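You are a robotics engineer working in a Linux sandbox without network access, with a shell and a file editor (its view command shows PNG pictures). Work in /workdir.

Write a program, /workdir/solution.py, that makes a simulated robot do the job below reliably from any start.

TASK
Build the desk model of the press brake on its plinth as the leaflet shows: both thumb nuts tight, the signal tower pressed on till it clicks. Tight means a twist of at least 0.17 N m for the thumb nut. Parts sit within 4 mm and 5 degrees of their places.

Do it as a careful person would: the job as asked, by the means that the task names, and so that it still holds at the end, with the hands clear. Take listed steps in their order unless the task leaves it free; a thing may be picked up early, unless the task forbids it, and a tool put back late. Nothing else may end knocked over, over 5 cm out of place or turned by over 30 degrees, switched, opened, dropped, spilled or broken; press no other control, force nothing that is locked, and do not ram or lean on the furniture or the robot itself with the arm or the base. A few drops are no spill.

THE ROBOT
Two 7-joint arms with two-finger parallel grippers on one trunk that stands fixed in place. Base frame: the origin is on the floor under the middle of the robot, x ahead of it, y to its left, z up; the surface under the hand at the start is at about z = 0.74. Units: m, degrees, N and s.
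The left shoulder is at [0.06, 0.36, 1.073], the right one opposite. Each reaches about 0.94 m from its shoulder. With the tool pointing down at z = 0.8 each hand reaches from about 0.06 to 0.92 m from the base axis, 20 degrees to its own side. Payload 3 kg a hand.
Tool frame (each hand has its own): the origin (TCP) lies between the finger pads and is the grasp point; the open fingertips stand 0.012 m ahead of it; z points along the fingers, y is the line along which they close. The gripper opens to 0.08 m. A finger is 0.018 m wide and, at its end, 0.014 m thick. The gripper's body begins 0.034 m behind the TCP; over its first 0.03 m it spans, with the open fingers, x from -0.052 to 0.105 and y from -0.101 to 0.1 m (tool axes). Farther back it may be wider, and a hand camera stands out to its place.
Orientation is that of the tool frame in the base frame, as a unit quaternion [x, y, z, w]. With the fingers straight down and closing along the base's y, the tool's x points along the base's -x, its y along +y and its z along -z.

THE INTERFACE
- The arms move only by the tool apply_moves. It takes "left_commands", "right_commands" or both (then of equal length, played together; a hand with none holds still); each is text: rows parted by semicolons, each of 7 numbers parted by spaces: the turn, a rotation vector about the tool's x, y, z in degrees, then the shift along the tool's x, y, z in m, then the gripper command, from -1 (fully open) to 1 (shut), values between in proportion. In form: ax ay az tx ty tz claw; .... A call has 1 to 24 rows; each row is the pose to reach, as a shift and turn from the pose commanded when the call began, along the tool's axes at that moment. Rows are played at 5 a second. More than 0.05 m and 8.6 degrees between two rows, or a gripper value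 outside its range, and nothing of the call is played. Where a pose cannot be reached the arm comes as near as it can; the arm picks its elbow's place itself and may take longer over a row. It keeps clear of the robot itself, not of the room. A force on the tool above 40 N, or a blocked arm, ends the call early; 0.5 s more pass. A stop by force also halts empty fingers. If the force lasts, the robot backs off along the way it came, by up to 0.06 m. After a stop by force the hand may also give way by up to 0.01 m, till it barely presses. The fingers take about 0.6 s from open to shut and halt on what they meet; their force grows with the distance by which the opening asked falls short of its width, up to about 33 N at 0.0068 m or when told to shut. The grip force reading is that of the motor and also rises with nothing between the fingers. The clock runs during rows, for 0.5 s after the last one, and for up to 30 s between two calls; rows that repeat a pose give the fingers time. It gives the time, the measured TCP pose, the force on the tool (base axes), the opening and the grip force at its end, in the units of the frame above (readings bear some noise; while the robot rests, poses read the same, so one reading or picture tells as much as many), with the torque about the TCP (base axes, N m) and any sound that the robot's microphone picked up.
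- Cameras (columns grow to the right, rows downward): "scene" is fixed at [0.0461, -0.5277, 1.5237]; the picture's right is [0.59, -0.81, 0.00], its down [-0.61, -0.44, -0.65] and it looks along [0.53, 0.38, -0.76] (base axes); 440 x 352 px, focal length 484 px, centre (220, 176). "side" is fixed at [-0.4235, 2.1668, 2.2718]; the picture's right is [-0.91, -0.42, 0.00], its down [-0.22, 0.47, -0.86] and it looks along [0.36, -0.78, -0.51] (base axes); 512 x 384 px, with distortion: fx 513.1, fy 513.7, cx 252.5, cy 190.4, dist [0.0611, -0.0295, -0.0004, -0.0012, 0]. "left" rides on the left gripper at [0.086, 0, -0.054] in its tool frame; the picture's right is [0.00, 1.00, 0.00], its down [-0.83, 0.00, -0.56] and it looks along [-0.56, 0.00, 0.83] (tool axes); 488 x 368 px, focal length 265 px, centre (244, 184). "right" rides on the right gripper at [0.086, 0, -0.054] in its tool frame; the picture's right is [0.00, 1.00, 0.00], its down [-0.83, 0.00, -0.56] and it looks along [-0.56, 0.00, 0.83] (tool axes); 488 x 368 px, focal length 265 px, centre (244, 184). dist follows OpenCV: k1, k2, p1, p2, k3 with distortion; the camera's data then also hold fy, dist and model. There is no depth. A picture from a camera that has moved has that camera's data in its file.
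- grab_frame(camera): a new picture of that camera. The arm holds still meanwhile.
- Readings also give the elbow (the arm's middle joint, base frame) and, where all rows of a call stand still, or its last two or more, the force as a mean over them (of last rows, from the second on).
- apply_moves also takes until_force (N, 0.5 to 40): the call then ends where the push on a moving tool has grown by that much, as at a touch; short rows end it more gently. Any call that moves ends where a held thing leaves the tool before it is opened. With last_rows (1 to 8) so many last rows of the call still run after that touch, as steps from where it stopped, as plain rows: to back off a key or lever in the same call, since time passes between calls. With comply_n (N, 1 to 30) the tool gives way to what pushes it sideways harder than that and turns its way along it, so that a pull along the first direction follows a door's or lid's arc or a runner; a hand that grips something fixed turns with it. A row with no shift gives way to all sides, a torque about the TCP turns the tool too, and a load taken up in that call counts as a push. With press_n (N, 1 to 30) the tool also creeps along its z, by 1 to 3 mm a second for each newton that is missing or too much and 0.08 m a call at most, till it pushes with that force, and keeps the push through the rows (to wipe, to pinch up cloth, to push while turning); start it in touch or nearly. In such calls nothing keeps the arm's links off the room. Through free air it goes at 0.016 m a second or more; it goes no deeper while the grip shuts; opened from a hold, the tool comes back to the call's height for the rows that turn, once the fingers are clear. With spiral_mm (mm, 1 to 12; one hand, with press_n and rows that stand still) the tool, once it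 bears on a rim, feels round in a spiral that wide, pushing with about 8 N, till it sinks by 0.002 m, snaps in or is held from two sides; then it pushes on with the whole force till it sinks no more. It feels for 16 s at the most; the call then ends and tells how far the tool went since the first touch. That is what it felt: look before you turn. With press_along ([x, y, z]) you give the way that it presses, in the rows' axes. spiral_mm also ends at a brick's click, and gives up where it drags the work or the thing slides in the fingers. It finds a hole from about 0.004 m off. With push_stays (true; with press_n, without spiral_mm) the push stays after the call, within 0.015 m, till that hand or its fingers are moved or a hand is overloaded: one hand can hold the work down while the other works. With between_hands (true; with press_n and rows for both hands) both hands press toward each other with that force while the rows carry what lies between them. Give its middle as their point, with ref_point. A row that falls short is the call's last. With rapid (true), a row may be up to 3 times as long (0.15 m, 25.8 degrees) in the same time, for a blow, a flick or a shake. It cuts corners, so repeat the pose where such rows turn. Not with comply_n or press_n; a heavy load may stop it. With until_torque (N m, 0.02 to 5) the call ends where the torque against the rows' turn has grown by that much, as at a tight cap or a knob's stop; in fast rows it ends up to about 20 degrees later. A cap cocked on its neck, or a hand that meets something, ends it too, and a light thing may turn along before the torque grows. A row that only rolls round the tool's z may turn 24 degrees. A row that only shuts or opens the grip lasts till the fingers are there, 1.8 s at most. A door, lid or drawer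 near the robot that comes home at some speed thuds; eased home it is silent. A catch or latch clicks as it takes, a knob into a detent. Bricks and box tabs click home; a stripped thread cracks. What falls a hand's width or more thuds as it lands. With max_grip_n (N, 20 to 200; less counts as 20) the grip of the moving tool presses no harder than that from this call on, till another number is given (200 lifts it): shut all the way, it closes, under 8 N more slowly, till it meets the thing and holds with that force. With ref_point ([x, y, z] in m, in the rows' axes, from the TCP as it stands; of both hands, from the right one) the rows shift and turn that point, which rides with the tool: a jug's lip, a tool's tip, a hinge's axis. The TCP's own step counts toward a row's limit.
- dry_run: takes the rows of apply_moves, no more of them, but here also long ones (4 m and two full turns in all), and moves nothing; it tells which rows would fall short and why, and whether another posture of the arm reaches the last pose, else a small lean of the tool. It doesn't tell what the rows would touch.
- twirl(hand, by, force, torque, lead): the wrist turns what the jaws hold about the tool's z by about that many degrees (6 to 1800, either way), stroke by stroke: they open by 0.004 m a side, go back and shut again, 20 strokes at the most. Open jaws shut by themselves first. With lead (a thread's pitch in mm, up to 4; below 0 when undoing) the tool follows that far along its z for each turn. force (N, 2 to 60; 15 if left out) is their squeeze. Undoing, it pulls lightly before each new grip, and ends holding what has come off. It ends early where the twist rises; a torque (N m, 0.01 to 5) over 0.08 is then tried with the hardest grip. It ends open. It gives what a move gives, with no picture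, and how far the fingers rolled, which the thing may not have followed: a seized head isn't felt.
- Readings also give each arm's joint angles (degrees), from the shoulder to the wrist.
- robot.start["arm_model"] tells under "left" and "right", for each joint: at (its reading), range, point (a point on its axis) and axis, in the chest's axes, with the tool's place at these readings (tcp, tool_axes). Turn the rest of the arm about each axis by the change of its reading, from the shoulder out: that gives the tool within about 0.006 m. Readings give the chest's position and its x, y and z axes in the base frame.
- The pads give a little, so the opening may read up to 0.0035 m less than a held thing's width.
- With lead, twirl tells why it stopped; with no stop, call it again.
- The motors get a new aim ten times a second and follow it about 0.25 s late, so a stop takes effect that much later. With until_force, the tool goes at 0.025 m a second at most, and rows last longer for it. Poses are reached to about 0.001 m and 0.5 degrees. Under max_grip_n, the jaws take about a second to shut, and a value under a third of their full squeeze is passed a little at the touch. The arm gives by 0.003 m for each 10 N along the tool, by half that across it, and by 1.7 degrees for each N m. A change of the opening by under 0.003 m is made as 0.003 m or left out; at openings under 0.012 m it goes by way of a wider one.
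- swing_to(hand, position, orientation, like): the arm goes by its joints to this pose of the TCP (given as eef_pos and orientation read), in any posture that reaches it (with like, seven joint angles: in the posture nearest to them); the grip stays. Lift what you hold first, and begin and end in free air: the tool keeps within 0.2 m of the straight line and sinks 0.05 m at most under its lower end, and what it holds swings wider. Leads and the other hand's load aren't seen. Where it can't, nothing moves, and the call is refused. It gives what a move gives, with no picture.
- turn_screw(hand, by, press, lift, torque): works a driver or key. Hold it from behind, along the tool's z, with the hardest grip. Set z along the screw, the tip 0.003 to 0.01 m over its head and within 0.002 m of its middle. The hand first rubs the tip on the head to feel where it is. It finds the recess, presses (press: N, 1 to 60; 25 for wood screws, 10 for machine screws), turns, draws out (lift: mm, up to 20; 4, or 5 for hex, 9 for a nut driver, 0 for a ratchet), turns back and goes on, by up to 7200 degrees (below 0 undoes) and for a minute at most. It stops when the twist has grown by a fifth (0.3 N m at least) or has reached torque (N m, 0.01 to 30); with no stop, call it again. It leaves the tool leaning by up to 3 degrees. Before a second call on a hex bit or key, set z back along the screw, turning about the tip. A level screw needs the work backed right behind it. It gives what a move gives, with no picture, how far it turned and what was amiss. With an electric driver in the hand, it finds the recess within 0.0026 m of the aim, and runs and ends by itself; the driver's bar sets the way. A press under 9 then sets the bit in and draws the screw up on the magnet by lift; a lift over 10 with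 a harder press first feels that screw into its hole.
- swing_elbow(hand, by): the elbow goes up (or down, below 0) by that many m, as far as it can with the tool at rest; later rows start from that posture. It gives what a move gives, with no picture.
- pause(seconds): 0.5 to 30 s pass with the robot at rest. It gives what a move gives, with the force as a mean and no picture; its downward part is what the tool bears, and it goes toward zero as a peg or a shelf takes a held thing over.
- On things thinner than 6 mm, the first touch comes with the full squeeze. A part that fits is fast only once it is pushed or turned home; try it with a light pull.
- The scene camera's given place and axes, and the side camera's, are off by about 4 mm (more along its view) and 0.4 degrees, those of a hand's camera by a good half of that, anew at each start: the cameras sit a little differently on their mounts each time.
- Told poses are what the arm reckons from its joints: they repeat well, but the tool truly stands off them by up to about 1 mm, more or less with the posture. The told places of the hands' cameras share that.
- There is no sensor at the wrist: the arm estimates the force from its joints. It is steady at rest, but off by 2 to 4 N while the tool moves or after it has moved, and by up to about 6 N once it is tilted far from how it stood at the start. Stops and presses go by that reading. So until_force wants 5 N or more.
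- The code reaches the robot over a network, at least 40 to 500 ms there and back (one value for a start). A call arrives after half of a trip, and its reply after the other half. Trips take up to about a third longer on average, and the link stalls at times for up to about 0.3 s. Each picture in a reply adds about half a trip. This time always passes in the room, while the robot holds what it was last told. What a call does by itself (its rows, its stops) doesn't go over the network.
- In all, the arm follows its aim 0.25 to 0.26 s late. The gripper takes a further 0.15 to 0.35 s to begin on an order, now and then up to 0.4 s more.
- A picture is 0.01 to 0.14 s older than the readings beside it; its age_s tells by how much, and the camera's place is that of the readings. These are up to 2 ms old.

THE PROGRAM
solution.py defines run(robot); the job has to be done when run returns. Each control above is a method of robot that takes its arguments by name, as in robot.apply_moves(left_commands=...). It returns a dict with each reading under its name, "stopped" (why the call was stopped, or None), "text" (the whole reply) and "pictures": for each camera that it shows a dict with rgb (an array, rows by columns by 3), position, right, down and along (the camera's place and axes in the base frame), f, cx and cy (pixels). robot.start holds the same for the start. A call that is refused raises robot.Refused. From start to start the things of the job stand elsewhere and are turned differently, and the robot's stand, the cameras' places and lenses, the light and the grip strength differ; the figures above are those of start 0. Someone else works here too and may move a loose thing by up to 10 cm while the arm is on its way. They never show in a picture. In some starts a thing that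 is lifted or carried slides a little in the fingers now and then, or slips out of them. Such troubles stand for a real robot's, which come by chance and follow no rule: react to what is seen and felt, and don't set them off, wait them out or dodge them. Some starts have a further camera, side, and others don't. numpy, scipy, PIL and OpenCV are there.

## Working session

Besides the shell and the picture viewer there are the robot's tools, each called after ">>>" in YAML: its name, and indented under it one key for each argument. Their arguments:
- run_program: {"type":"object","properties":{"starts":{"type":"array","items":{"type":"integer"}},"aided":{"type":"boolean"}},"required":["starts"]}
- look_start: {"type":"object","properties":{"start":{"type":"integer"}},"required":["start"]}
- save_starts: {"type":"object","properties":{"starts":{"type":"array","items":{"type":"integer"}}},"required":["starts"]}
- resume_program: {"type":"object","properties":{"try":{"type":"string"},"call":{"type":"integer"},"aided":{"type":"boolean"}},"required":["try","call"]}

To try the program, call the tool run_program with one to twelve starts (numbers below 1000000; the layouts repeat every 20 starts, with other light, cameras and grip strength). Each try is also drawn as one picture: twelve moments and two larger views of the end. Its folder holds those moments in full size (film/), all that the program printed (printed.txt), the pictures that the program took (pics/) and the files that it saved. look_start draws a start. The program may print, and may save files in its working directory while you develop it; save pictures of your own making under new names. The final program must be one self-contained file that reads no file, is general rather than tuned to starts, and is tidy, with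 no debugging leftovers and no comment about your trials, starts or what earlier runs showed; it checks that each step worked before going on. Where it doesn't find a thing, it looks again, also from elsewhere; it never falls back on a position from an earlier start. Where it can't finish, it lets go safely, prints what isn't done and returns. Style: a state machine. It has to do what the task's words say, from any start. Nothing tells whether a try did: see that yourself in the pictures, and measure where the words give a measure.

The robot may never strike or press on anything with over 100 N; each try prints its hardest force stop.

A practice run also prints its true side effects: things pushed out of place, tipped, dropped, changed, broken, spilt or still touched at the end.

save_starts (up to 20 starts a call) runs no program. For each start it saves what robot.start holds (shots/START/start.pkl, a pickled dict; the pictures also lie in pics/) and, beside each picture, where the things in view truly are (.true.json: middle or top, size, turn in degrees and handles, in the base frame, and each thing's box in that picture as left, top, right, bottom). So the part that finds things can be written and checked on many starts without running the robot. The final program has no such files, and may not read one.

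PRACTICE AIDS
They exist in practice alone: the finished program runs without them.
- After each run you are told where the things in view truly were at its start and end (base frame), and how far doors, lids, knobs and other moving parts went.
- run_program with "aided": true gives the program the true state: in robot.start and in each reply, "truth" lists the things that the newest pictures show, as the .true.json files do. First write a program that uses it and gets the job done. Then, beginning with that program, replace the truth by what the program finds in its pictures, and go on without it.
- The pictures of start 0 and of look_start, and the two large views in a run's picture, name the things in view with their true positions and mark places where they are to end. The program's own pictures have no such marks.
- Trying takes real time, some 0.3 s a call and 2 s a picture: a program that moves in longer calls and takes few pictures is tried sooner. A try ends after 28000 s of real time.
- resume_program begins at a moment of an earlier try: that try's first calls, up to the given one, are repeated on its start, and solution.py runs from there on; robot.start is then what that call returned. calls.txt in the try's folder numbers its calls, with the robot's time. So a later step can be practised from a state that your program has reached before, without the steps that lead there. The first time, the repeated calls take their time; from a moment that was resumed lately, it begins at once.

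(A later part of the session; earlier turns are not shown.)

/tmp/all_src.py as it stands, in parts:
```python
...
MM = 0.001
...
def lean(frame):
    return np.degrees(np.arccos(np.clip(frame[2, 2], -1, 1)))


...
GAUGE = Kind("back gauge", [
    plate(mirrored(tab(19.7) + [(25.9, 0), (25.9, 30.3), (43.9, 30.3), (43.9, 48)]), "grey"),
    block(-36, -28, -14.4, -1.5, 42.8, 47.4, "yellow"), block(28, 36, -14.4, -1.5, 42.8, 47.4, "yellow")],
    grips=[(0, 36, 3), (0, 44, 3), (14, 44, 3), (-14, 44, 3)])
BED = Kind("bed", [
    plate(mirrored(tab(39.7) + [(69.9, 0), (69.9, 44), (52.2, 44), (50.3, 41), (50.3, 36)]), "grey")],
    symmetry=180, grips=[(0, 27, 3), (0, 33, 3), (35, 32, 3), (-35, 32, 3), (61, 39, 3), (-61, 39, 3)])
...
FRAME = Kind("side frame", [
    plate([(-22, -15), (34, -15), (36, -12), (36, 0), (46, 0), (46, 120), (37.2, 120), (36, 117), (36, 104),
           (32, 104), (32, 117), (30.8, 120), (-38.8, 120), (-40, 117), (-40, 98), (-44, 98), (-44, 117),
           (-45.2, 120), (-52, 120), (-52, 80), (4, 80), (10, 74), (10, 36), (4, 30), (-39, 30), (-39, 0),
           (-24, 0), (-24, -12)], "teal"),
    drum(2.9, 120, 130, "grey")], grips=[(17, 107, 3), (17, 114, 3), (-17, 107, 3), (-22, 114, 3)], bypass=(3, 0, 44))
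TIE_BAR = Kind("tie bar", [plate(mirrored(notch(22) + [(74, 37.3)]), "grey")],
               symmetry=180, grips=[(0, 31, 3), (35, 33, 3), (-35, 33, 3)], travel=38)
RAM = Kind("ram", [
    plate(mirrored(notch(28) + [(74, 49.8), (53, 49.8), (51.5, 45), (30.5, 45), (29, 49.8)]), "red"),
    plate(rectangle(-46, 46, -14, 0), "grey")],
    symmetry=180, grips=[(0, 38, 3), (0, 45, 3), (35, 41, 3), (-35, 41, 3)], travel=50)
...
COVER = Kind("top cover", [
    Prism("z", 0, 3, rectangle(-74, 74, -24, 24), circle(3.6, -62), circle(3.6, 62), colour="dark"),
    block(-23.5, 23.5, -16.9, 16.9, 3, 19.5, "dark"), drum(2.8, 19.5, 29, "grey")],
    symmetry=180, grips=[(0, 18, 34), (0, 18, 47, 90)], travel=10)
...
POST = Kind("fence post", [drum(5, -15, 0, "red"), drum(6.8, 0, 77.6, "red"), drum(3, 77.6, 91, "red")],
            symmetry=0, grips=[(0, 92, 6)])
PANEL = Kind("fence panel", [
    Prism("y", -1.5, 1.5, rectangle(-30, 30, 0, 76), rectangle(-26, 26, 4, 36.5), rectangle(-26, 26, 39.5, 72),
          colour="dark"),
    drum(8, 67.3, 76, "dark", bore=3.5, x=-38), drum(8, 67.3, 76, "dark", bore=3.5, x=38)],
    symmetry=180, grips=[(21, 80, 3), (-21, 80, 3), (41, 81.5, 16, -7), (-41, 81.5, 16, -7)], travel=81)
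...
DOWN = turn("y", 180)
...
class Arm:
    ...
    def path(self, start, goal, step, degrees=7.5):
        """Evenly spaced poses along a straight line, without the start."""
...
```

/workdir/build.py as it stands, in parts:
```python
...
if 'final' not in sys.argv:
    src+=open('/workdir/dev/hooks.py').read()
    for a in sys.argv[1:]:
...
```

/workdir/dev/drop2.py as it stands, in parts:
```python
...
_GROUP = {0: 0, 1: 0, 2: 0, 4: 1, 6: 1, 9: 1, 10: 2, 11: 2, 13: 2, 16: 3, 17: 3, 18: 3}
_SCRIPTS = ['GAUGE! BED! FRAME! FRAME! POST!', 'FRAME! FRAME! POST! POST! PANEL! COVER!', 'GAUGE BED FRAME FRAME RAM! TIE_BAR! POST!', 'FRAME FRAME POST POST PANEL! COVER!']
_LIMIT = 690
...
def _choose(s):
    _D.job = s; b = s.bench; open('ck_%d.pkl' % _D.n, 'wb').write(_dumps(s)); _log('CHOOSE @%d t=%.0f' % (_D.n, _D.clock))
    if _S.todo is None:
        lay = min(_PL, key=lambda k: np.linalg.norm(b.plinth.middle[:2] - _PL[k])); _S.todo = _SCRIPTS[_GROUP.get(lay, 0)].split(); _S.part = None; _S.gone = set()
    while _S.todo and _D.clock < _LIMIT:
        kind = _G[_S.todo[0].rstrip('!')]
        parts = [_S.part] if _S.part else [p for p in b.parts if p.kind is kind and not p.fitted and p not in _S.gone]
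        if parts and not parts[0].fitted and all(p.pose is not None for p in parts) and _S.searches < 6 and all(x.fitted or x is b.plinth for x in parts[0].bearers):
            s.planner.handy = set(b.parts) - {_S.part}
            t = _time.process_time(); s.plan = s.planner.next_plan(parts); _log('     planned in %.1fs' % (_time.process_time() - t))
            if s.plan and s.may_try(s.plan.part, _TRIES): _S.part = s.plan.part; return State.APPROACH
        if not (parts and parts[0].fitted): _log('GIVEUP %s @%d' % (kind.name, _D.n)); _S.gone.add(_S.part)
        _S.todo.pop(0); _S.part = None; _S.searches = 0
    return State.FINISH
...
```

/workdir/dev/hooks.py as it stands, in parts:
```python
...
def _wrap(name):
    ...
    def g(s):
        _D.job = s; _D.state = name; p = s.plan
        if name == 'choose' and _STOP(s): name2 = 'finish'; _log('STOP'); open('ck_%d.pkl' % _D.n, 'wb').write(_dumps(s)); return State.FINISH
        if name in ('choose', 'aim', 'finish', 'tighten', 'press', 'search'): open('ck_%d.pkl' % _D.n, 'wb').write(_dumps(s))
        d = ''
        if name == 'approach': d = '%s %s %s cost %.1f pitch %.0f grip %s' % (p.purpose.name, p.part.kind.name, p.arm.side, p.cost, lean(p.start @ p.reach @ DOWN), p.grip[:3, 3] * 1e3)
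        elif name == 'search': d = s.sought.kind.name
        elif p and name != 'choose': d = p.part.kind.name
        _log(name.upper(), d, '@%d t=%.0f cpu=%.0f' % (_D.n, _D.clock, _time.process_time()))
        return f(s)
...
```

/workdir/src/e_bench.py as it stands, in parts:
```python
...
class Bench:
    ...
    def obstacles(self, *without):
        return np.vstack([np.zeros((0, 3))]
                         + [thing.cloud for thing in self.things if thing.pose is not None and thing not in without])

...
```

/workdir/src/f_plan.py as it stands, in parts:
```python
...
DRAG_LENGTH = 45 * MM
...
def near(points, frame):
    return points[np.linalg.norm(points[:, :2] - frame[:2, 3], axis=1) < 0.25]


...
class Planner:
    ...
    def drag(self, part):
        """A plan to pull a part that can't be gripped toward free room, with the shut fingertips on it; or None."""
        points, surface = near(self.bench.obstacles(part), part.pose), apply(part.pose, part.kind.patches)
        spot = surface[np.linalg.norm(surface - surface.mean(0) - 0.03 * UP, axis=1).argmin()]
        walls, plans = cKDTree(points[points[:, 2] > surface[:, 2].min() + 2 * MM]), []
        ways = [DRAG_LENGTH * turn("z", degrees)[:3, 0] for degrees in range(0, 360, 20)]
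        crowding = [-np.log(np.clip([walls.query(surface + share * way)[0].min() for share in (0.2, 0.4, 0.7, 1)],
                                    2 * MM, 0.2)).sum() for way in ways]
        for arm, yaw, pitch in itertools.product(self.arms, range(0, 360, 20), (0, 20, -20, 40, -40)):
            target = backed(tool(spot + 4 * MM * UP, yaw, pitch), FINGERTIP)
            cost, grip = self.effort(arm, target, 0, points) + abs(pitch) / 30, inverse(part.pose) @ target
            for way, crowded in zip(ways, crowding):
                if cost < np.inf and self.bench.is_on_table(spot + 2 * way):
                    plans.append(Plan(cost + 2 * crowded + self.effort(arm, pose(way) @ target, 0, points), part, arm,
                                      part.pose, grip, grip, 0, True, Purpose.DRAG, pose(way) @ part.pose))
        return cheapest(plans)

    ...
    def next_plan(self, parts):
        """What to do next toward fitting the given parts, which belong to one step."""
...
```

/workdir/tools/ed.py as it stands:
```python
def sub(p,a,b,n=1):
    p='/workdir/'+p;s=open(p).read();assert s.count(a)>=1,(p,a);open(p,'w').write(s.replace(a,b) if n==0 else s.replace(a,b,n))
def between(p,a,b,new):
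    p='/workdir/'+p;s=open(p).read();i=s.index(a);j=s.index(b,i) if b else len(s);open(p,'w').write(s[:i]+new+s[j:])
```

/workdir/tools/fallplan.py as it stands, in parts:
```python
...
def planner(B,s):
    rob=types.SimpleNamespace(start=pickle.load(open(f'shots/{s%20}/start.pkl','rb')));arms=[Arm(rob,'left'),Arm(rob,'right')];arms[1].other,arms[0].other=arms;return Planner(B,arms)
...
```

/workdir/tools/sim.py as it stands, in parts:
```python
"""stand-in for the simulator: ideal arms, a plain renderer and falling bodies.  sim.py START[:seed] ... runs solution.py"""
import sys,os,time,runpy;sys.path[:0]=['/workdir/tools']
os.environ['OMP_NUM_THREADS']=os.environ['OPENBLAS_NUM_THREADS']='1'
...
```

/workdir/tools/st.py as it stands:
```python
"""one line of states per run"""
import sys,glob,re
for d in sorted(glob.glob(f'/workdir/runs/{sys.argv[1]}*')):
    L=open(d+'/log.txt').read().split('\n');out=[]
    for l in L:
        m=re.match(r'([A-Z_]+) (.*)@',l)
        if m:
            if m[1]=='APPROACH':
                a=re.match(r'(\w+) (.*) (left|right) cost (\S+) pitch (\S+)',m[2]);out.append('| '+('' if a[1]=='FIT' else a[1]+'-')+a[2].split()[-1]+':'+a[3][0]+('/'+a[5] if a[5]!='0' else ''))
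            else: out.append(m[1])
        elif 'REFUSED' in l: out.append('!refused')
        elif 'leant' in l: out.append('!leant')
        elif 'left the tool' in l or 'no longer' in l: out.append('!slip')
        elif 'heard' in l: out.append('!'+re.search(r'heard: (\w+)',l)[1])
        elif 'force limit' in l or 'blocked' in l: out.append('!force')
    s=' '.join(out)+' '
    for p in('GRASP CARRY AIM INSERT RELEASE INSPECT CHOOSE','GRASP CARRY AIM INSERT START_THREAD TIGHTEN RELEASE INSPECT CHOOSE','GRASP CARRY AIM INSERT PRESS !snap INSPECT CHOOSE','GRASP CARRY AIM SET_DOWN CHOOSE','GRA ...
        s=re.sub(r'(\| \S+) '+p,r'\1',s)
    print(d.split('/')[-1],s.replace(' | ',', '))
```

```bash
cd /workdir && cat > /tmp/e4.py <<'EOF'
import sys;sys.path[:0]=['/workdir/tools']
from ed import *
P='src/f_plan.py';J='src/g_job.py';B='src/e_bench.py'
sub(P,"points[:, 2] > surface[:, 2].min() + 2 * MM","points[:, 2] > surface[:, 2].max() - 4 * MM")
sub(P,"points, surface = near(self.bench.obstacles(part), part.pose), apply","points, surface = self.bench.obstacles(part), apply")
sub(P,"        ways = [DRAG_LENGTH","        points = near(points, part.pose)\n        ways = [DRAG_LENGTH")
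sub(P,"cost + 2 * crowded +","cost + 2 * crowded + way[0] / 0.02 +")
D='dev/drop2.py'
between(D,"_SCRIPTS =","_LIMIT","""_SCRIPTS = ['GAUGE! ~BED! FRAME! FRAME! POST!', 'FRAME! FRAME! POST! POST! PANEL! COVER!', 'GAUGE BED FRAME FRAME RAM! TIE_BAR! POST!', 'FRAME FRAME POST! POST PANEL! ~GAUGE!']
""")
sub(D,"rstrip('!')]","strip('~!')]")
sub(D,"s.plan = s.planner.next_plan(parts);","pull = _S.todo[0][0] == '~' and parts[0].fallen and lean(parts[0].pose) > 30; _S.todo[0] = _S.todo[0][int(pull):]; s.plan = pull and s.planner.drag(parts[0]) or s.planner.next_plan(parts);")
sub('dev/hooks.py',"cost %.1f pitch %.0f grip %s' % (p.purpose.name, p.part.kind.name, p.arm.side, p.cost, lean(p.start @ p.reach @ DOWN), p.grip[:3, 3] * 1e3)","cost %.1f pitch %.0f grip %s w %.0f up %s' % (p.purpose.name, p.part.kind.name, p.arm.side, p.cost, lean(p.start @ p.reach @ DOWN), p.grip[:3, 3] * 1e3, p.width * 1e3, p.start[2, :3])")
EOF
python /tmp/e4.py && python build.py dev/drop2.py && (python tools/sim.py 160 176 > /tmp/s0 2>&1 & python tools/sim.py 164 170 > /tmp/s1 2>&1; wait; tail -n 8 /tmp/s0 /tmp/s1; python tools/st.py sim_; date)
```

```text
2184 lines
==> /tmp/s0 <==
Not done: die, ram, tie bar, drive housing, drive housing, top cover, thumb nut, thumb nut, fence post, signal tower, fence panel
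160 unfitted: ['die', 'ram', 'tie bar', 'drive housing', 'drive housing', 'top cover', 'thumb nut', 'thumb nut', 'fence post', 'signal tower', 'fence panel'] clock 700 cpu 114
Not done: back gauge, bed, die, ram, tie bar, drive housing, drive housing, top cover, thumb nut, thumb nut, signal tower
176 unfitted: ['back gauge', 'bed', 'die', 'ram', 'tie bar', 'drive housing', 'drive housing', 'top cover', 'thumb nut', 'thumb nut', 'signal tower'] clock 477 cpu 74

==> /tmp/s1 <==
Not done: back gauge, bed, die, ram, tie bar, drive housing, drive housing, thumb nut, thumb nut, fence post, signal tower, fence panel
164 unfitted: ['back gauge', 'bed', 'die', 'ram', 'tie bar', 'drive housing', 'drive housing', 'thumb nut', 'thumb nut', 'fence post', 'signal tower', 'fence panel'] clock 617 cpu 112
Not done: die, drive housing, drive housing, top cover, thumb nut, thumb nut, fence post, signal tower, fence panel
170 unfitted: ['die', 'drive housing', 'drive housing', 'top cover', 'thumb nut', 'thumb nut', 'fence post', 'signal tower', 'fence panel'] clock 572 cpu 91
sim_s160_0 SURVEY CHOOSE, gauge:l GRASP DROP SEARCH SEARCH CHOOSE, HAND_OVER-gauge:l/37 GRASP CARRY HAND_OVER CARRY AIM INSERT RELEASE INSPECT CHOOSE, bed:l GRASP DROP SEARCH SEARCH CHOOSE, DRAG-bed:l DRAG SEARCH CHOOSE, HAND_OVER-bed:l/8 GRASP CARRY HAND_OVER CARRY AIM INSERT RELEASE INSPECT CHOOSE, frame:r GRASP DROP SEARCH SEARCH CHOOSE, frame:r/17, frame:r GRASP DROP SEARCH SEARCH CHOOSE, HAND_OVER-frame:r GRASP CARRY HAND_OVER CARRY AIM INSERT RELEASE INSPECT CHOOSE, post:r GRASP DROP SEARCH SEARCH CHOOSE, HAND_OVER-post:r/16 GRASP CARRY HAND_OVER CARRY AIM INSERT RELEASE INSPECT CHOOSE FINISH 
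sim_s164_0 SURVEY CHOOSE, frame:r GRASP DROP SEARCH CHOOSE, frame:r/36, frame:r GRASP DROP SEARCH SEARCH CHOOSE, HAND_OVER-frame:r/16 GRASP CARRY HAND_OVER CARRY AIM INSERT RELEASE INSPECT CHOOSE, post:r GRASP DROP SEARCH SEARCH CHOOSE, HAND_OVER-post:r GRASP CARRY HAND_OVER CARRY AIM INSERT RELEASE INSPECT CHOOSE, post:r GRASP DROP SEARCH SEARCH CHOOSE, DRAG-post:r DRAG SEARCH CHOOSE, DRAG-post:r DRAG SEARCH CHOOSE, DRAG-post:r DRAG SEARCH CHOOSE GIVEUP GIVEUP, cover:r GRASP DROP SEARCH CHOOSE, cover:r FINISH 
sim_s170_0 SURVEY CHOOSE, gauge:l, bed:l, frame:r, frame:r, ram:l GRASP DROP SEARCH SEARCH CHOOSE, HAND_OVER-ram:l/16 GRASP CARRY HAND_OVER CARRY AIM INSERT RELEASE INSPECT CHOOSE, bar:l GRASP DROP SEARCH SEARCH CHOOSE, HAND_OVER-bar:l/8 GRASP CARRY HAND_OVER CARRY AIM INSERT RELEASE INSPECT CHOOSE, post:r/8 GRASP DROP SEARCH SEARCH CHOOSE, post:r/27 FINISH 
sim_s176_0 SURVEY CHOOSE, frame:r, frame:r, post:r GRASP DROP SEARCH SEARCH CHOOSE, HAND_OVER-post:r/27 GRASP CARRY HAND_OVER CARRY HAND_OVER CARRY AIM INSERT RELEASE INSPECT CHOOSE, post:r/8, panel:r/8 GRASP DROP SEARCH CHOOSE, HAND_OVER-panel:r/30 GRASP CARRY HAND_OVER CARRY HAND_OVER CARRY AIM INSERT RELEASE INSPECT CHOOSE GIVEUP FINISH 
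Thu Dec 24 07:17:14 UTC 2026
```

>>> run_program:
  starts: [160,161,162,164,166,169,170,171,173,176,177,178]
  aided: true

```text
start 160: the program ran to its end; ended at 756 s after 324 calls; force stops 1, the hardest at 40 N; side effects: none; picture: runs/021_start160/film.png
truly, at the start (base frame, m): model plinth middle [0.579, -0.025, 0.749], turned -84.0 degrees; model bed middle [0.63, 0.24, 0.772], turned -112.0 degrees; model die middle [0.756, -0.07, 0.748], turned 115.0 degrees; model back gauge middle [0.577, 0.261, 0.774], turned -112.0 degrees; side frame middle [0.627, -0.225, 0.815], turned -87.0 degrees; side frame middle [0.629, -0.275, 0.815], turned -87.0 degrees; tie bar middle [0.677, 0.221, 0.762], turned -112.0 degrees; model ram middle [0.722, 0.203, 0.775], turned -112.0 degrees; drive housing middle [0.441, -0.096, 0.76], turned -165.0 degrees; drive housing middle [0.463, 0.026, 0.76], turned -114.0 degrees; top cover middle [0.48, -0.341, 0.754], turned 159.0 degrees; fence post middle [0.611, -0.364, 0.796], turned -87.0 degrees; fence post middle [0.675, -0.361, 0.796], turned -87.0 degrees; fence panel middle [0.641, -0.321, 0.781], turned -87.0 degrees; thumb nut middle [0.475, -0.26, 0.747], turned -46.0 degrees; thumb nut middle [0.748, -0.377, 0.747], turned 77.0 degrees
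truly, at the end (base frame, m): model plinth middle [0.579, -0.025, 0.749], turned -84.0 degrees; model bed middle [0.549, -0.044, 0.772], turned -84.0 degrees; model die middle [0.756, -0.07, 0.748], turned 115.0 degrees; model back gauge middle [0.585, -0.041, 0.774], turned -84.0 degrees; side frame middle [0.582, 0.021, 0.815], turned -84.0 degrees; side frame middle [0.629, -0.274, 0.815], turned -87.0 degrees; tie bar middle [0.676, 0.221, 0.762], turned -112.0 degrees; model ram middle [0.722, 0.203, 0.775], turned -112.0 degrees; drive housing middle [0.441, -0.096, 0.76], turned -165.0 degrees; drive housing middle [0.463, 0.026, 0.76], turned -114.0 degrees; top cover middle [0.48, -0.341, 0.754], turned 159.0 degrees; fence post middle [0.611, -0.364, 0.796], turned -87.0 degrees; fence post middle [0.675, -0.361, 0.796], turned -87.0 degrees; fence panel middle [0.641, -0.32, 0.781], turned -87.0 degrees; thumb nut middle [0.475, -0.26, 0.747], turned -46.0 degrees; thumb nut middle [0.748, -0.377, 0.747], turned 77.0 degrees
Not done: die, side frame, ram, tie bar, drive housing, drive housing, top cover, thumb nut, thumb nut, fence post, fence post, signal tower, fence panel

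start 161: the program ran to its end; ended at 741 s after 291 calls; force stops 0; side effects: none; picture: runs/021_start161/film.png
truly, at the start (base frame, m): model plinth middle [0.573, -0.079, 0.749], turned 134.0 degrees; model bed middle [0.571, 0.188, 0.772], turned -110.0 degrees; model die middle [0.37, -0.057, 0.748], turned 76.0 degrees; model back gauge middle [0.517, 0.208, 0.774], turned -110.0 degrees; side frame middle [0.556, -0.297, 0.815], turned -84.0 degrees; side frame middle [0.561, -0.347, 0.815], turned -84.0 degrees; tie bar middle [0.618, 0.17, 0.762], turned -110.0 degrees; model ram middle [0.664, 0.153, 0.775], turned -110.0 degrees; drive housing middle [0.419, 0.183, 0.76], turned 69.0 degrees; drive housing middle [0.344, 0.168, 0.76], turned 69.0 degrees; top cover middle [0.406, -0.426, 0.754], turned -131.0 degrees; fence post middle [0.548, -0.437, 0.796], turned -84.0 degrees; fence post middle [0.612, -0.43, 0.796], turned -84.0 degrees; fence panel middle [0.575, -0.392, 0.781], turned -84.0 degrees; thumb nut middle [0.695, -0.27, 0.747], turned -131.0 degrees; thumb nut middle [0.428, 0.012, 0.747], turned 91.0 degrees
truly, at the end (base frame, m): model plinth middle [0.573, -0.079, 0.749], turned 134.0 degrees; model bed middle [0.584, -0.045, 0.772], turned -46.0 degrees; model die middle [0.37, -0.057, 0.748], turned 76.0 degrees; model back gauge middle [0.559, -0.07, 0.774], turned 134.0 degrees; side frame middle [0.599, -0.117, 0.815], turned 134.0 degrees; side frame middle [0.561, -0.347, 0.815], turned -84.0 degrees; tie bar middle [0.618, 0.17, 0.762], turned -110.0 degrees; model ram middle [0.664, 0.154, 0.775], turned -110.0 degrees; drive housing middle [0.419, 0.183, 0.76], turned 69.0 degrees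; drive housing middle [0.344, 0.168, 0.76], turned 69.0 degrees; top cover middle [0.406, -0.426, 0.754], turned -131.0 degrees; fence post middle [0.548, -0.437, 0.796], turned -84.0 degrees; fence post middle [0.612, -0.43, 0.796], turned -84.0 degrees; fence panel middle [0.575, -0.392, 0.781], turned -84.0 degrees; thumb nut middle [0.695, -0.27, 0.747], turned -131.0 degrees; thumb nut middle [0.428, 0.012, 0.747], turned 91.0 degrees
Not done: die, side frame, ram, tie bar, drive housing, drive housing, top cover, thumb nut, thumb nut, fence post, fence post, signal tower, fence panel

start 162: the program ran to its end; ended at 744 s after 300 calls; force stops 0; side effects: none; picture: runs/021_start162/film.png
truly, at the start (base frame, m): model plinth middle [0.63, -0.026, 0.749], turned 173.0 degrees; model bed middle [0.727, 0.289, 0.772], turned -96.0 degrees; model die middle [0.564, 0.247, 0.748], turned 16.0 degrees; model back gauge middle [0.671, 0.295, 0.774], turned -96.0 degrees; side frame middle [0.726, -0.173, 0.815], turned -90.0 degrees; side frame middle [0.726, -0.223, 0.815], turned -90.0 degrees; tie bar middle [0.777, 0.283, 0.762], turned -96.0 degrees; model ram middle [0.826, 0.278, 0.775], turned -96.0 degrees; drive housing middle [0.611, -0.19, 0.76], turned 116.0 degrees; drive housing middle [0.535, -0.191, 0.76], turned -97.0 degrees; top cover middle [0.558, -0.282, 0.754], turned 175.0 degrees; fence post middle [0.703, -0.312, 0.796], turned -90.0 degrees; fence post middle [0.767, -0.312, 0.796], turned -90.0 degrees; fence panel middle [0.735, -0.27, 0.781], turned -90.0 degrees; thumb nut middle [0.532, -0.141, 0.747], turned 108.0 degrees; thumb nut middle [0.889, -0.307, 0.747], turned -166.0 degrees
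truly, at the end (base frame, m): model plinth middle [0.63, -0.026, 0.749], turned 173.0 degrees; model bed middle [0.618, 0.008, 0.772], turned 173.0 degrees; model die middle [0.564, 0.247, 0.748], turned 16.0 degrees; model back gauge middle [0.613, -0.028, 0.774], turned 173.0 degrees; side frame middle [0.552, -0.023, 0.815], turned 173.0 degrees; side frame middle [0.675, -0.038, 0.815], turned 173.0 degrees; tie bar middle [0.777, 0.283, 0.762], turned -96.0 degrees; model ram middle [0.826, 0.278, 0.775], turned -96.0 degrees; drive housing middle [0.611, -0.19, 0.76], turned 116.0 degrees; drive housing middle [0.535, -0.191, 0.76], turned -97.0 degrees; top cover middle [0.558, -0.282, 0.754], turned 175.0 degrees; fence post middle [0.702, -0.315, 0.796], turned -91.0 degrees; fence post middle [0.766, -0.316, 0.796], turned -91.0 degrees; fence panel middle [0.735, -0.277, 0.781], turned -91.0 degrees; thumb nut middle [0.532, -0.141, 0.747], turned 108.0 degrees; thumb nut middle [0.889, -0.307, 0.747], turned -166.0 degrees
Not done: die, ram, tie bar, drive housing, drive housing, top cover, thumb nut, thumb nut, fence post, fence post, signal tower, fence panel

start 164: the program ran to its end; ended at 729 s after 328 calls; force stops 0; side effects: none; picture: runs/021_start164/film.png
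truly, at the start (base frame, m): model plinth middle [0.669, -0.057, 0.749], turned 96.0 degrees; model bed middle [0.638, 0.264, 0.772], turned -111.0 degrees; model die middle [0.473, 0.282, 0.748], turned 143.0 degrees; model back gauge middle [0.585, 0.284, 0.774], turned -111.0 degrees; side frame middle [0.7, -0.219, 0.815], turned -85.0 degrees; side frame middle [0.705, -0.269, 0.815], turned -85.0 degrees; tie bar middle [0.684, 0.246, 0.762], turned -111.0 degrees; model ram middle [0.731, 0.228, 0.775], turned -111.0 degrees; drive housing middle [0.439, 0.023, 0.76], turned 120.0 degrees; drive housing middle [0.49, 0.167, 0.76], turned 38.0 degrees; top cover middle [0.513, -0.465, 0.754], turned -146.0 degrees; fence post middle [0.689, -0.359, 0.796], turned -85.0 degrees; fence post middle [0.753, -0.354, 0.796], turned -85.0 degrees; fence panel middle [0.717, -0.315, 0.781], turned -85.0 degrees; thumb nut middle [0.772, 0.037, 0.747], turned 25.0 degrees; thumb nut middle [0.47, -0.041, 0.747], turned 71.0 degrees
truly, at the end (base frame, m): model plinth middle [0.669, -0.057, 0.749], turned 96.0 degrees; model bed middle [0.638, 0.264, 0.772], turned -111.0 degrees; model die middle [0.473, 0.282, 0.748], turned 143.0 degrees; model back gauge middle [0.585, 0.284, 0.774], turned -111.0 degrees; side frame middle [0.655, 0.02, 0.815], turned 96.0 degrees; side frame middle [0.667, -0.1, 0.816], turned 96.0 degrees; tie bar middle [0.684, 0.246, 0.762], turned -111.0 degrees; model ram middle [0.731, 0.228, 0.775], turned -111.0 degrees; drive housing middle [0.439, 0.023, 0.76], turned 120.0 degrees; drive housing middle [0.49, 0.167, 0.76], turned 38.0 degrees; top cover middle [0.513, -0.465, 0.754], turned -146.0 degrees; fence post middle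 [0.642, -0.15, 0.797], turned 48.0 degrees; fence post middle [0.718, -0.142, 0.797], turned -122.0 degrees; fence panel middle [0.711, -0.258, 0.762], turned -85.0 degrees; thumb nut middle [0.772, 0.037, 0.747], turned 25.0 degrees; thumb nut middle [0.47, -0.041, 0.747], turned 71.0 degrees
Not done: back gauge, bed, die, ram, tie bar, drive housing, drive housing, top cover, thumb nut, thumb nut, signal tower, fence panel

start 166: the program ran to its end; ended at 357 s after 153 calls; force stops 0; side effects: none; picture: runs/021_start166/film.png
truly, at the start (base frame, m): model plinth middle [0.662, -0.014, 0.749], turned 91.0 degrees; model bed middle [0.644, 0.238, 0.772], turned -72.0 degrees; model die middle [0.508, -0.19, 0.748], turned -148.0 degrees; model back gauge middle [0.59, 0.22, 0.774], turned -72.0 degrees; side frame middle [0.676, -0.223, 0.815], turned -90.0 degrees; side frame middle [0.676, -0.273, 0.815], turned -90.0 degrees; tie bar middle [0.691, 0.253, 0.762], turned -72.0 degrees; model ram middle [0.738, 0.269, 0.775], turned -72.0 degrees; drive housing middle [0.779, 0.087, 0.76], turned 88.0 degrees; drive housing middle [0.809, 0.015, 0.76], turned -83.0 degrees; top cover middle [0.49, -0.349, 0.754], turned -108.0 degrees; fence post middle [0.653, -0.362, 0.796], turned -90.0 degrees; fence post middle [0.717, -0.362, 0.796], turned -90.0 degrees; fence panel middle [0.685, -0.32, 0.781], turned -90.0 degrees; thumb nut middle [0.772, -0.095, 0.747], turned -6.0 degrees; thumb nut middle [0.788, -0.411, 0.747], turned -166.0 degrees
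truly, at the end (base frame, m): model plinth middle [0.662, -0.014, 0.749], turned 91.0 degrees; model bed middle [0.644, 0.238, 0.772], turned -72.0 degrees; model die middle [0.508, -0.19, 0.748], turned -148.0 degrees; model back gauge middle [0.59, 0.22, 0.774], turned -72.0 degrees; side frame middle [0.655, -0.061, 0.815], turned 91.0 degrees; side frame middle [0.672, -0.277, 0.821], turned -90.0 degrees; tie bar middle [0.691, 0.253, 0.762], turned -72.0 degrees; model ram middle [0.738, 0.269, 0.775], turned -72.0 degrees; drive housing middle [0.779, 0.087, 0.76], turned 88.0 degrees; drive housing middle [0.809, 0.015, 0.76], turned -83.0 degrees; top cover middle [0.49, -0.349, 0.754], turned -108.0 degrees; fence post middle [0.653, -0.361, 0.796], turned -90.0 degrees; fence post middle [0.717, -0.361, 0.796], turned -90.0 degrees; fence panel middle [0.685, -0.319, 0.781], turned -90.0 degrees; thumb nut middle [0.772, -0.095, 0.747], turned -6.0 degrees; thumb nut middle [0.788, -0.411, 0.747], turned -166.0 degrees
The robot refused a move: row 1 steps farther than a row can; nothing moved
Not done: back gauge, bed, die, side frame, ram, tie bar, drive housing, drive housing, top cover, thumb nut, thumb nut, fence post, fence post, signal tower, fence panel

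start 169: the program ran to its end; ended at 293 s after 133 calls; force stops 0; side effects: none; picture: runs/021_start169/film.png
truly, at the start (base frame, m): model plinth middle [0.682, 0.009, 0.749], turned 97.0 degrees; model bed middle [0.686, 0.3, 0.772], turned -83.0 degrees; model die middle [0.522, 0.079, 0.748], turned -159.0 degrees; model back gauge middle [0.63, 0.294, 0.774], turned -83.0 degrees; side frame middle [0.761, -0.187, 0.815], turned -89.0 degrees; side frame middle [0.761, -0.237, 0.815], turned -89.0 degrees; tie bar middle [0.736, 0.306, 0.762], turned -83.0 degrees; model ram middle [0.785, 0.312, 0.775], turned -83.0 degrees; drive housing middle [0.538, -0.14, 0.76], turned -154.0 degrees; drive housing middle [0.5, -0.004, 0.76], turned -116.0 degrees; top cover middle [0.578, -0.351, 0.754], turned 151.0 degrees; fence post middle [0.74, -0.326, 0.796], turned -89.0 degrees; fence post middle [0.804, -0.325, 0.796], turned -89.0 degrees; fence panel middle [0.771, -0.283, 0.781], turned -89.0 degrees; thumb nut middle [0.532, 0.159, 0.747], turned -166.0 degrees; thumb nut middle [0.788, -0.043, 0.747], turned 89.0 degrees
truly, at the end (base frame, m): model plinth middle [0.682, 0.009, 0.749], turned 97.0 degrees; model bed middle [0.686, 0.3, 0.772], turned -83.0 degrees; model die middle [0.522, 0.079, 0.748], turned -159.0 degrees; model back gauge middle [0.63, 0.294, 0.774], turned -83.0 degrees; side frame middle [0.681, -0.038, 0.815], turned 97.0 degrees; side frame middle [0.833, -0.141, 0.754], turned 61.0 degrees; tie bar middle [0.736, 0.306, 0.762], turned -83.0 degrees; model ram middle [0.785, 0.312, 0.775], turned -83.0 degrees; drive housing middle [0.538, -0.14, 0.76], turned -154.0 degrees; drive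 housing middle [0.5, -0.004, 0.76], turned -116.0 degrees; top cover middle [0.578, -0.351, 0.754], turned 151.0 degrees; fence post middle [0.74, -0.325, 0.796], turned -89.0 degrees; fence post middle [0.804, -0.324, 0.796], turned -89.0 degrees; fence panel middle [0.771, -0.282, 0.781], turned -89.0 degrees; thumb nut middle [0.532, 0.159, 0.747], turned -166.0 degrees; thumb nut middle [0.788, -0.043, 0.747], turned 89.0 degrees
The robot refused a move: row 1 steps farther than a row can; nothing moved
Not done: back gauge, bed, die, side frame, ram, tie bar, drive housing, drive housing, top cover, thumb nut, thumb nut, fence post, fence post, signal tower, fence panel

start 170: the program ran to its end; ended at 730 s after 307 calls; force stops 0; side effects: none; picture: runs/021_start170/film.png
truly, at the start (base frame, m): model plinth middle [0.682, 0.004, 0.749], turned -61.0 degrees; model bed middle [0.635, 0.255, 0.772], turned -90.0 degrees; model die middle [0.478, 0.182, 0.748], turned 62.0 degrees; model back gauge middle [0.578, 0.255, 0.774], turned -90.0 degrees; side frame middle [0.668, -0.178, 0.815], turned -102.0 degrees; side frame middle [0.657, -0.226, 0.815], turned -102.0 degrees; tie bar middle [0.685, 0.255, 0.762], turned -90.0 degrees; model ram middle [0.734, 0.255, 0.775], turned -90.0 degrees; drive housing middle [0.507, 0.021, 0.76], turned -161.0 degrees; drive housing middle [0.456, -0.014, 0.76], turned -64.0 degrees; top cover middle [0.482, -0.139, 0.754], turned 166.0 degrees; fence post middle [0.616, -0.308, 0.796], turned -102.0 degrees; fence post middle [0.679, -0.321, 0.796], turned -102.0 degrees; fence panel middle [0.656, -0.274, 0.781], turned -102.0 degrees; thumb nut middle [0.443, -0.23, 0.747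], turned 94.0 degrees; thumb nut middle [0.634, -0.4, 0.747], turned 142.0 degrees
truly, at the end (base frame, m): model plinth middle [0.682, 0.004, 0.749], turned -61.0 degrees; model bed middle [0.662, -0.026, 0.772], turned -61.0 degrees; model die middle [0.478, 0.182, 0.748], turned 62.0 degrees; model back gauge middle [0.693, -0.008, 0.774], turned -61.0 degrees; side frame middle [0.666, 0.047, 0.815], turned -61.0 degrees; side frame middle [0.727, -0.061, 0.815], turned -61.0 degrees; tie bar middle [0.729, 0.011, 0.859], turned 119.0 degrees; model ram middle [0.663, -0.025, 0.846], turned -61.0 degrees; drive housing middle [0.507, 0.021, 0.76], turned -161.0 degrees; drive housing middle [0.456, -0.014, 0.76], turned -64.0 degrees; top cover middle [0.482, -0.139, 0.754], turned 166.0 degrees; fence post middle [0.665, -0.31, 0.764], turned -72.0 degrees; fence post middle [0.679, -0.321, 0.796], turned -102.0 degrees; fence panel middle [0.657, -0.27, 0.781], turned -102.0 degrees; thumb nut middle [0.443, -0.23, 0.747], turned 94.0 degrees; thumb nut middle [0.634, -0.4, 0.747], turned 142.0 degrees
Not done: die, drive housing, drive housing, top cover, thumb nut, thumb nut, fence post, fence post, signal tower, fence panel

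start 171: the program ran to its end; ended at 703 s after 277 calls; force stops 0; side effects: none; picture: runs/021_start171/film.png
truly, at the start (base frame, m): model plinth middle [0.597, 0.01, 0.749], turned -90.0 degrees; model bed middle [0.599, 0.301, 0.772], turned -116.0 degrees; model die middle [0.493, 0.063, 0.748], turned 91.0 degrees; model back gauge middle [0.548, 0.326, 0.774], turned -116.0 degrees; side frame middle [0.626, -0.186, 0.815], turned -97.0 degrees; side frame middle [0.619, -0.236, 0.815], turned -97.0 degrees; tie bar middle [0.644, 0.28, 0.762], turned -116.0 degrees; model ram middle [0.688, 0.258, 0.775], turned -116.0 degrees; drive housing middle [0.414, -0.101, 0.76], turned -154.0 degrees; drive housing middle [0.711, -0.052, 0.76], turned 66.0 degrees; top cover middle [0.442, -0.326, 0.754], turned -128.0 degrees; fence post middle [0.585, -0.32, 0.796], turned -97.0 degrees; fence post middle [0.649, -0.329, 0.796], turned -97.0 degrees; fence panel middle [0.622, -0.283, 0.781], turned -97.0 degrees; thumb nut middle [0.422, 0.019, 0.747], turned 77.0 degrees; thumb nut middle [0.387, -0.22, 0.747], turned 117.0 degrees
truly, at the end (base frame, m): model plinth middle [0.597, 0.01, 0.749], turned -90.0 degrees; model bed middle [0.565, -0.005, 0.772], turned 90.0 degrees; model die middle [0.493, 0.063, 0.748], turned 91.0 degrees; model back gauge middle [0.601, -0.005, 0.774], turned -90.0 degrees; side frame middle [0.604, 0.056, 0.815], turned -90.0 degrees; side frame middle [0.604, -0.068, 0.815], turned -90.0 degrees; tie bar middle [0.641, -0.006, 0.859], turned 90.0 degrees; model ram middle [0.565, -0.006, 0.846], turned 90.0 degrees; drive housing middle [0.414, -0.101, 0.76], turned -154.0 degrees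; drive housing middle [0.711, -0.052, 0.76], turned 66.0 degrees; top cover middle [0.442, -0.326, 0.754], turned -128.0 degrees; fence post middle [0.633, 0.1, 0.797], turned -140.0 degrees; fence post middle [0.649, -0.328, 0.796], turned -98.0 degrees; fence panel middle [0.622, -0.282, 0.781], turned -98.0 degrees; thumb nut middle [0.422, 0.019, 0.747], turned 77.0 degrees; thumb nut middle [0.387, -0.22, 0.747], turned 117.0 degrees
Not done: die, drive housing, drive housing, top cover, thumb nut, thumb nut, fence post, signal tower, fence panel

start 173: the program ran to its end; ended at 626 s after 275 calls; force stops 0; side effects: none; picture: runs/021_start173/film.png
truly, at the start (base frame, m): model plinth middle [0.579, -0.05, 0.749], turned -66.0 degrees; model bed middle [0.578, 0.212, 0.772], turned -91.0 degrees; model die middle [0.396, -0.034, 0.748], turned -54.0 degrees; model back gauge middle [0.522, 0.213, 0.774], turned -91.0 degrees; side frame middle [0.628, -0.248, 0.815], turned -91.0 degrees; side frame middle [0.627, -0.298, 0.815], turned -91.0 degrees; tie bar middle [0.628, 0.212, 0.762], turned -91.0 degrees; model ram middle [0.678, 0.211, 0.775], turned -91.0 degrees; drive housing middle [0.462, 0.121, 0.76], turned -69.0 degrees; drive housing middle [0.718, -0.077, 0.76], turned -83.0 degrees; top cover middle [0.474, -0.281, 0.754], turned 166.0 degrees; fence post middle [0.602, -0.386, 0.796], turned -91.0 degrees; fence post middle [0.666, -0.387, 0.796], turned -91.0 degrees; fence panel middle [0.635, -0.345, 0.781], turned -91.0 degrees; thumb nut middle [0.709, -0.011, 0.747], turned 92.0 degrees; thumb nut middle [0.493, -0.384, 0.747], turned 61.0 degrees
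truly, at the end (base frame, m): model plinth middle [0.579, -0.05, 0.749], turned -66.0 degrees; model bed middle [0.556, -0.077, 0.772], turned -66.0 degrees; model die middle [0.396, -0.034, 0.748], turned -54.0 degrees; model back gauge middle [0.588, -0.062, 0.774], turned -66.0 degrees; side frame middle [0.617, -0.118, 0.815], turned -66.0 degrees; side frame middle [0.566, -0.004, 0.815], turned -66.0 degrees; tie bar middle [0.626, -0.046, 0.859], turned -66.0 degrees; model ram middle [0.556, -0.077, 0.846], turned -66.0 degrees; drive housing middle [0.462, 0.121, 0.76], turned -69.0 degrees; drive housing middle [0.718, -0.077, 0.76], turned -83.0 degrees; top cover middle [0.474, -0.281, 0.754], turned 166.0 degrees; fence post middle [0.575, 0.048, 0.797], turned -164.0 degrees; fence post middle [0.666, -0.385, 0.796], turned -92.0 degrees; fence panel middle [0.635, -0.342, 0.781], turned -91.0 degrees; thumb nut middle [0.709, -0.011, 0.747], turned 92.0 degrees; thumb nut middle [0.493, -0.384, 0.747], turned 61.0 degrees
Not done: die, drive housing, drive housing, top cover, thumb nut, thumb nut, fence post, signal tower, fence panel

start 176: the program ran to its end; ended at 534 s after 228 calls; force stops 0; side effects: none; picture: runs/021_start176/film.png
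truly, at the start (base frame, m): model plinth middle [0.684, -0.029, 0.749], turned 141.0 degrees; model bed middle [0.542, 0.215, 0.772], turned -96.0 degrees; model die middle [0.461, -0.112, 0.748], turned -143.0 degrees; model back gauge middle [0.485, 0.221, 0.774], turned -96.0 degrees; side frame middle [0.684, -0.227, 0.815], turned -91.0 degrees; side frame middle [0.683, -0.277, 0.815], turned -91.0 degrees; tie bar middle [0.591, 0.21, 0.762], turned -96.0 degrees; model ram middle [0.641, 0.205, 0.775], turned -96.0 degrees; drive housing middle [0.437, 0.081, 0.76], turned 119.0 degrees; drive housing middle [0.517, 0.048, 0.76], turned 27.0 degrees; top cover middle [0.523, -0.263, 0.754], turned -119.0 degrees; fence post middle [0.657, -0.365, 0.796], turned -91.0 degrees; fence post middle [0.721, -0.366, 0.796], turned -91.0 degrees; fence panel middle [0.69, -0.324, 0.781], turned -91.0 degrees; thumb nut middle [0.437, -0.027, 0.747], turned 177.0 degrees; thumb nut middle [0.454, 0.029, 0.747], turned -37.0 degrees
truly, at the end (base frame, m): model plinth middle [0.684, -0.029, 0.749], turned 141.0 degrees; model bed middle [0.542, 0.215, 0.772], turned -96.0 degrees; model die middle [0.461, -0.112, 0.748], turned -143.0 degrees; model back gauge middle [0.485, 0.221, 0.774], turned -96.0 degrees; side frame middle [0.716, -0.063, 0.815], turned 141.0 degrees; side frame middle [0.62, 0.015, 0.815], turned 141.0 degrees; tie bar middle [0.591, 0.21, 0.762], turned -96.0 degrees; model ram middle [0.641, 0.205, 0.775], turned -96.0 degrees; drive housing middle [0.437, 0.081, 0.76], turned 119.0 degrees; drive housing middle [0.517, 0.048, 0.76], turned 27.0 degrees; top cover middle [0.523, -0.263, 0.754], turned -119.0 degrees; fence post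 middle [0.732, -0.113, 0.797], turned -75.0 degrees; fence post middle [0.78, -0.054, 0.797], turned -114.0 degrees; fence panel middle [0.755, -0.084, 0.806], turned -39.0 degrees; thumb nut middle [0.437, -0.027, 0.747], turned 177.0 degrees; thumb nut middle [0.454, 0.029, 0.747], turned -37.0 degrees
Not done: back gauge, bed, die, ram, tie bar, drive housing, drive housing, top cover, thumb nut, thumb nut, signal tower

start 177: the program ran to its end; ended at 539 s after 231 calls; force stops 0; side effects: none; picture: runs/021_start177/film.png
truly, at the start (base frame, m): model plinth middle [0.678, 0.089, 0.749], turned 87.0 degrees; model bed middle [0.684, 0.323, 0.772], turned -91.0 degrees; model die middle [0.527, 0.388, 0.748], turned -1.0 degrees; model back gauge middle [0.627, 0.324, 0.774], turned -91.0 degrees; side frame middle [0.762, -0.164, 0.815], turned -81.0 degrees; side frame middle [0.77, -0.214, 0.815], turned -81.0 degrees; tie bar middle [0.734, 0.322, 0.762], turned -91.0 degrees; model ram middle [0.783, 0.321, 0.775], turned -91.0 degrees; drive housing middle [0.795, 0.07, 0.76], turned -136.0 degrees; drive housing middle [0.803, -0.072, 0.76], turned 113.0 degrees; top cover middle [0.545, -0.228, 0.754], turned -126.0 degrees; fence post middle [0.762, -0.305, 0.796], turned -81.0 degrees; fence post middle [0.825, -0.294, 0.796], turned -81.0 degrees; fence panel middle [0.787, -0.258, 0.781], turned -81.0 degrees; thumb nut middle [0.53, -0.09, 0.747], turned 56.0 degrees; thumb nut middle [0.543, 0.029, 0.747], turned 102.0 degrees
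truly, at the end (base frame, m): model plinth middle [0.678, 0.089, 0.749], turned 87.0 degrees; model bed middle [0.684, 0.323, 0.772], turned -91.0 degrees; model die middle [0.527, 0.388, 0.748], turned -1.0 degrees; model back gauge middle [0.627, 0.324, 0.774], turned -91.0 degrees; side frame middle [0.669, 0.043, 0.815], turned 86.0 degrees; side frame middle [0.676, 0.167, 0.815], turned 87.0 degrees; tie bar middle [0.734, 0.322, 0.762], turned -91.0 degrees; model ram middle [0.783, 0.321, 0.775], turned -91.0 degrees; drive housing middle [0.795, 0.07, 0.76], turned -136.0 degrees; drive housing middle [0.803, -0.072, 0.76], turned 113.0 degrees; top cover middle [0.545, -0.228, 0.754], turned -126.0 degrees; fence post middle [0.637, 0.001, 0.797], turned -102.0 degrees; fence post middle [0.713, -0.003, 0.797], turned 11.0 degrees; fence panel middle [0.675, -0.002, 0.806], turned -93.0 degrees; thumb nut middle [0.53, -0.09, 0.747], turned 56.0 degrees; thumb nut middle [0.543, 0.029, 0.747], turned 102.0 degrees
Not done: back gauge, bed, die, ram, tie bar, drive housing, drive housing, top cover, thumb nut, thumb nut, signal tower

start 178: the program ran to its end; ended at 552 s after 256 calls; force stops 0; side effects: none; picture: runs/021_start178/film.png
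truly, at the start (base frame, m): model plinth middle [0.597, -0.04, 0.749], turned -90.0 degrees; model bed middle [0.588, 0.197, 0.772], turned -98.0 degrees; model die middle [0.702, -0.1, 0.748], turned 62.0 degrees; model back gauge middle [0.532, 0.205, 0.774], turned -98.0 degrees; side frame middle [0.665, -0.22, 0.815], turned -78.0 degrees; side frame middle [0.675, -0.269, 0.815], turned -78.0 degrees; tie bar middle [0.638, 0.19, 0.762], turned -98.0 degrees; model ram middle [0.687, 0.183, 0.775], turned -98.0 degrees; drive housing middle [0.448, 0.136, 0.76], turned 111.0 degrees; drive housing middle [0.489, -0.02, 0.76], turned -172.0 degrees; top cover middle [0.453, -0.302, 0.754], turned -112.0 degrees; fence post middle [0.671, -0.36, 0.796], turned -78.0 degrees; fence post middle [0.733, -0.347, 0.796], turned -78.0 degrees; fence panel middle [0.693, -0.313, 0.781], turned -78.0 degrees; thumb nut middle [0.485, -0.111, 0.747], turned -67.0 degrees; thumb nut middle [0.406, 0.049, 0.747], turned 81.0 degrees
truly, at the end (base frame, m): model plinth middle [0.597, -0.04, 0.749], turned -90.0 degrees; model bed middle [0.588, 0.197, 0.772], turned -98.0 degrees; model die middle [0.702, -0.1, 0.748], turned 62.0 degrees; model back gauge middle [0.532, 0.205, 0.774], turned -98.0 degrees; side frame middle [0.604, 0.006, 0.815], turned -90.0 degrees; side frame middle [0.604, -0.118, 0.815], turned -90.0 degrees; tie bar middle [0.638, 0.19, 0.762], turned -98.0 degrees; model ram middle [0.687, 0.183, 0.775], turned -98.0 degrees; drive housing middle [0.448, 0.136, 0.76], turned 111.0 degrees; drive housing middle [0.489, -0.02, 0.76], turned -172.0 degrees; top cover middle [0.453, -0.302, 0.754], turned -112.0 degrees; fence post middle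 [0.557, 0.05, 0.797], turned -120.0 degrees; fence post middle [0.633, 0.05, 0.797], turned -77.0 degrees; fence panel middle [0.596, 0.05, 0.806], turned -90.0 degrees; thumb nut middle [0.485, -0.111, 0.747], turned -67.0 degrees; thumb nut middle [0.406, 0.049, 0.747], turned 81.0 degrees
Not done: back gauge, bed, die, ram, tie bar, drive housing, drive housing, top cover, thumb nut, thumb nut, signal tower
```

```bash
cd /workdir; python - <<'EOF'
import sys;sys.path[:0]=['/workdir/tools']
from ed import *
sub('tools/st.py',"    print(d.split","    s=s.replace('CARRY AIM INSERT RELEASE INSPECT CHOOSE','ok').replace('HAND_OVER','HO').replace('SEARCH','S').replace(' CHOOSE','').replace('GRASP','G').replace('CARRY','C')\n    print(d.split")
EOF
python tools/st.py 021
```

```text
021_start160 SURVEY, gauge:l G DROP !thud S S, HO-gauge:l G C HO ok, bed:l G DROP !thud S S, DRAG-bed:l DRAG S, HO-bed:r/8 G C HO ok, frame:r G DROP !thud S S, DRAG-frame:l/20 DRAG S S, HO-frame:r G !slip S, HO-frame:r/8 G C HO ok FINISH 
021_start161 SURVEY, gauge:l G DROP S S, HO-gauge:l G C HO ok, bed:l G DROP !thud S, DRAG-bed:l/20 DRAG S, HO-bed:l/8 G C HO ok, frame:r G DROP !thud S S, HO-frame:l/1 G S, HO-frame:r/8 G C HO ok FINISH 
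021_start162 SURVEY, gauge:l G DROP S S, HO-gauge:l/15 G C HO ok, bed:l G DROP S, bed:l, bed:l, frame:r G DROP !thud S, frame:r/11 G S, frame:l/12, frame:r G DROP !thud S S, HO-frame:r/1 G C HO ok FINISH 
021_start164 SURVEY, frame:r G DROP !thud S S, HO-frame:r/1 G C HO ok, frame:r G DROP !thud S S, HO-frame:r/16 G C HO ok, post:r G DROP !thud S, HO-post:r G C HO ok, post:r G DROP !thud S S, HO-post:r/8 G C HO ok, panel:r/8 G DROP !thud S FINISH 
021_start166 SURVEY, frame:r G DROP S S, HO-frame:r/9 G !slip S, HO-frame:r/1 G C HO ok, frame:r G DROP !slip !refused FINISH SET_DOWN 
021_start169 SURVEY, frame:r G DROP S S, HO-frame:r G C HO ok, frame:r G DROP !slip !refused FINISH SET_DOWN 
021_start170 SURVEY, gauge:l, bed:l, frame:r, frame:r, ram:l G DROP !thud S S, HO-ram:l/28 G C HO ok, bar:l, bar:l G DROP !thud !thud S, DRAG-bar:l/20 DRAG S S, HO-bar:r/15 G C HO ok, post:r/8 G DROP !thud S S FINISH 
021_start171 SURVEY, gauge:l, bed:l, frame:r, frame:r, ram:l G DROP !thud S, ram:l/2, bar:l, bar:l/1 G DROP !thud S, bar:l, post:r G DROP !thud S S, HO-post:r/27 G C HO ok FINISH 
021_start173 SURVEY, gauge:l, bed:l, frame:r, frame:r, ram:l G DROP !thud S, HO-ram:l/8 G C HO ok, bar:l, bar:l G DROP !thud S, HO-bar:l/8 G C HO ok, post:r/8 G DROP !thud S, post:r/8 FINISH 
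021_start176 SURVEY, frame:r, frame:r, post:r G DROP !thud S, HO-post:r/16 G C HO ok, post:r/8, panel:r G DROP S, HO-panel:l/16 G C HO ok GIVEUP FINISH 
021_start177 SURVEY, frame:r, frame:r/8, post:r G DROP !thud S S, HO-post:r G C HO ok, post:r, panel:r G DROP !thud S, HO-panel:r G C HO ok GIVEUP FINISH 
021_start178 SURVEY, frame:r, frame:r, post:r G DROP !thud S S, HO-post:r G C HO C HO C AIM INSERT AIM INSERT AIM INSERT AIM INSERT RELEASE INSPECT, post:r, panel:r G DROP !thud S, HO-panel:r G C HO ok GIVEUP FINISH 
```

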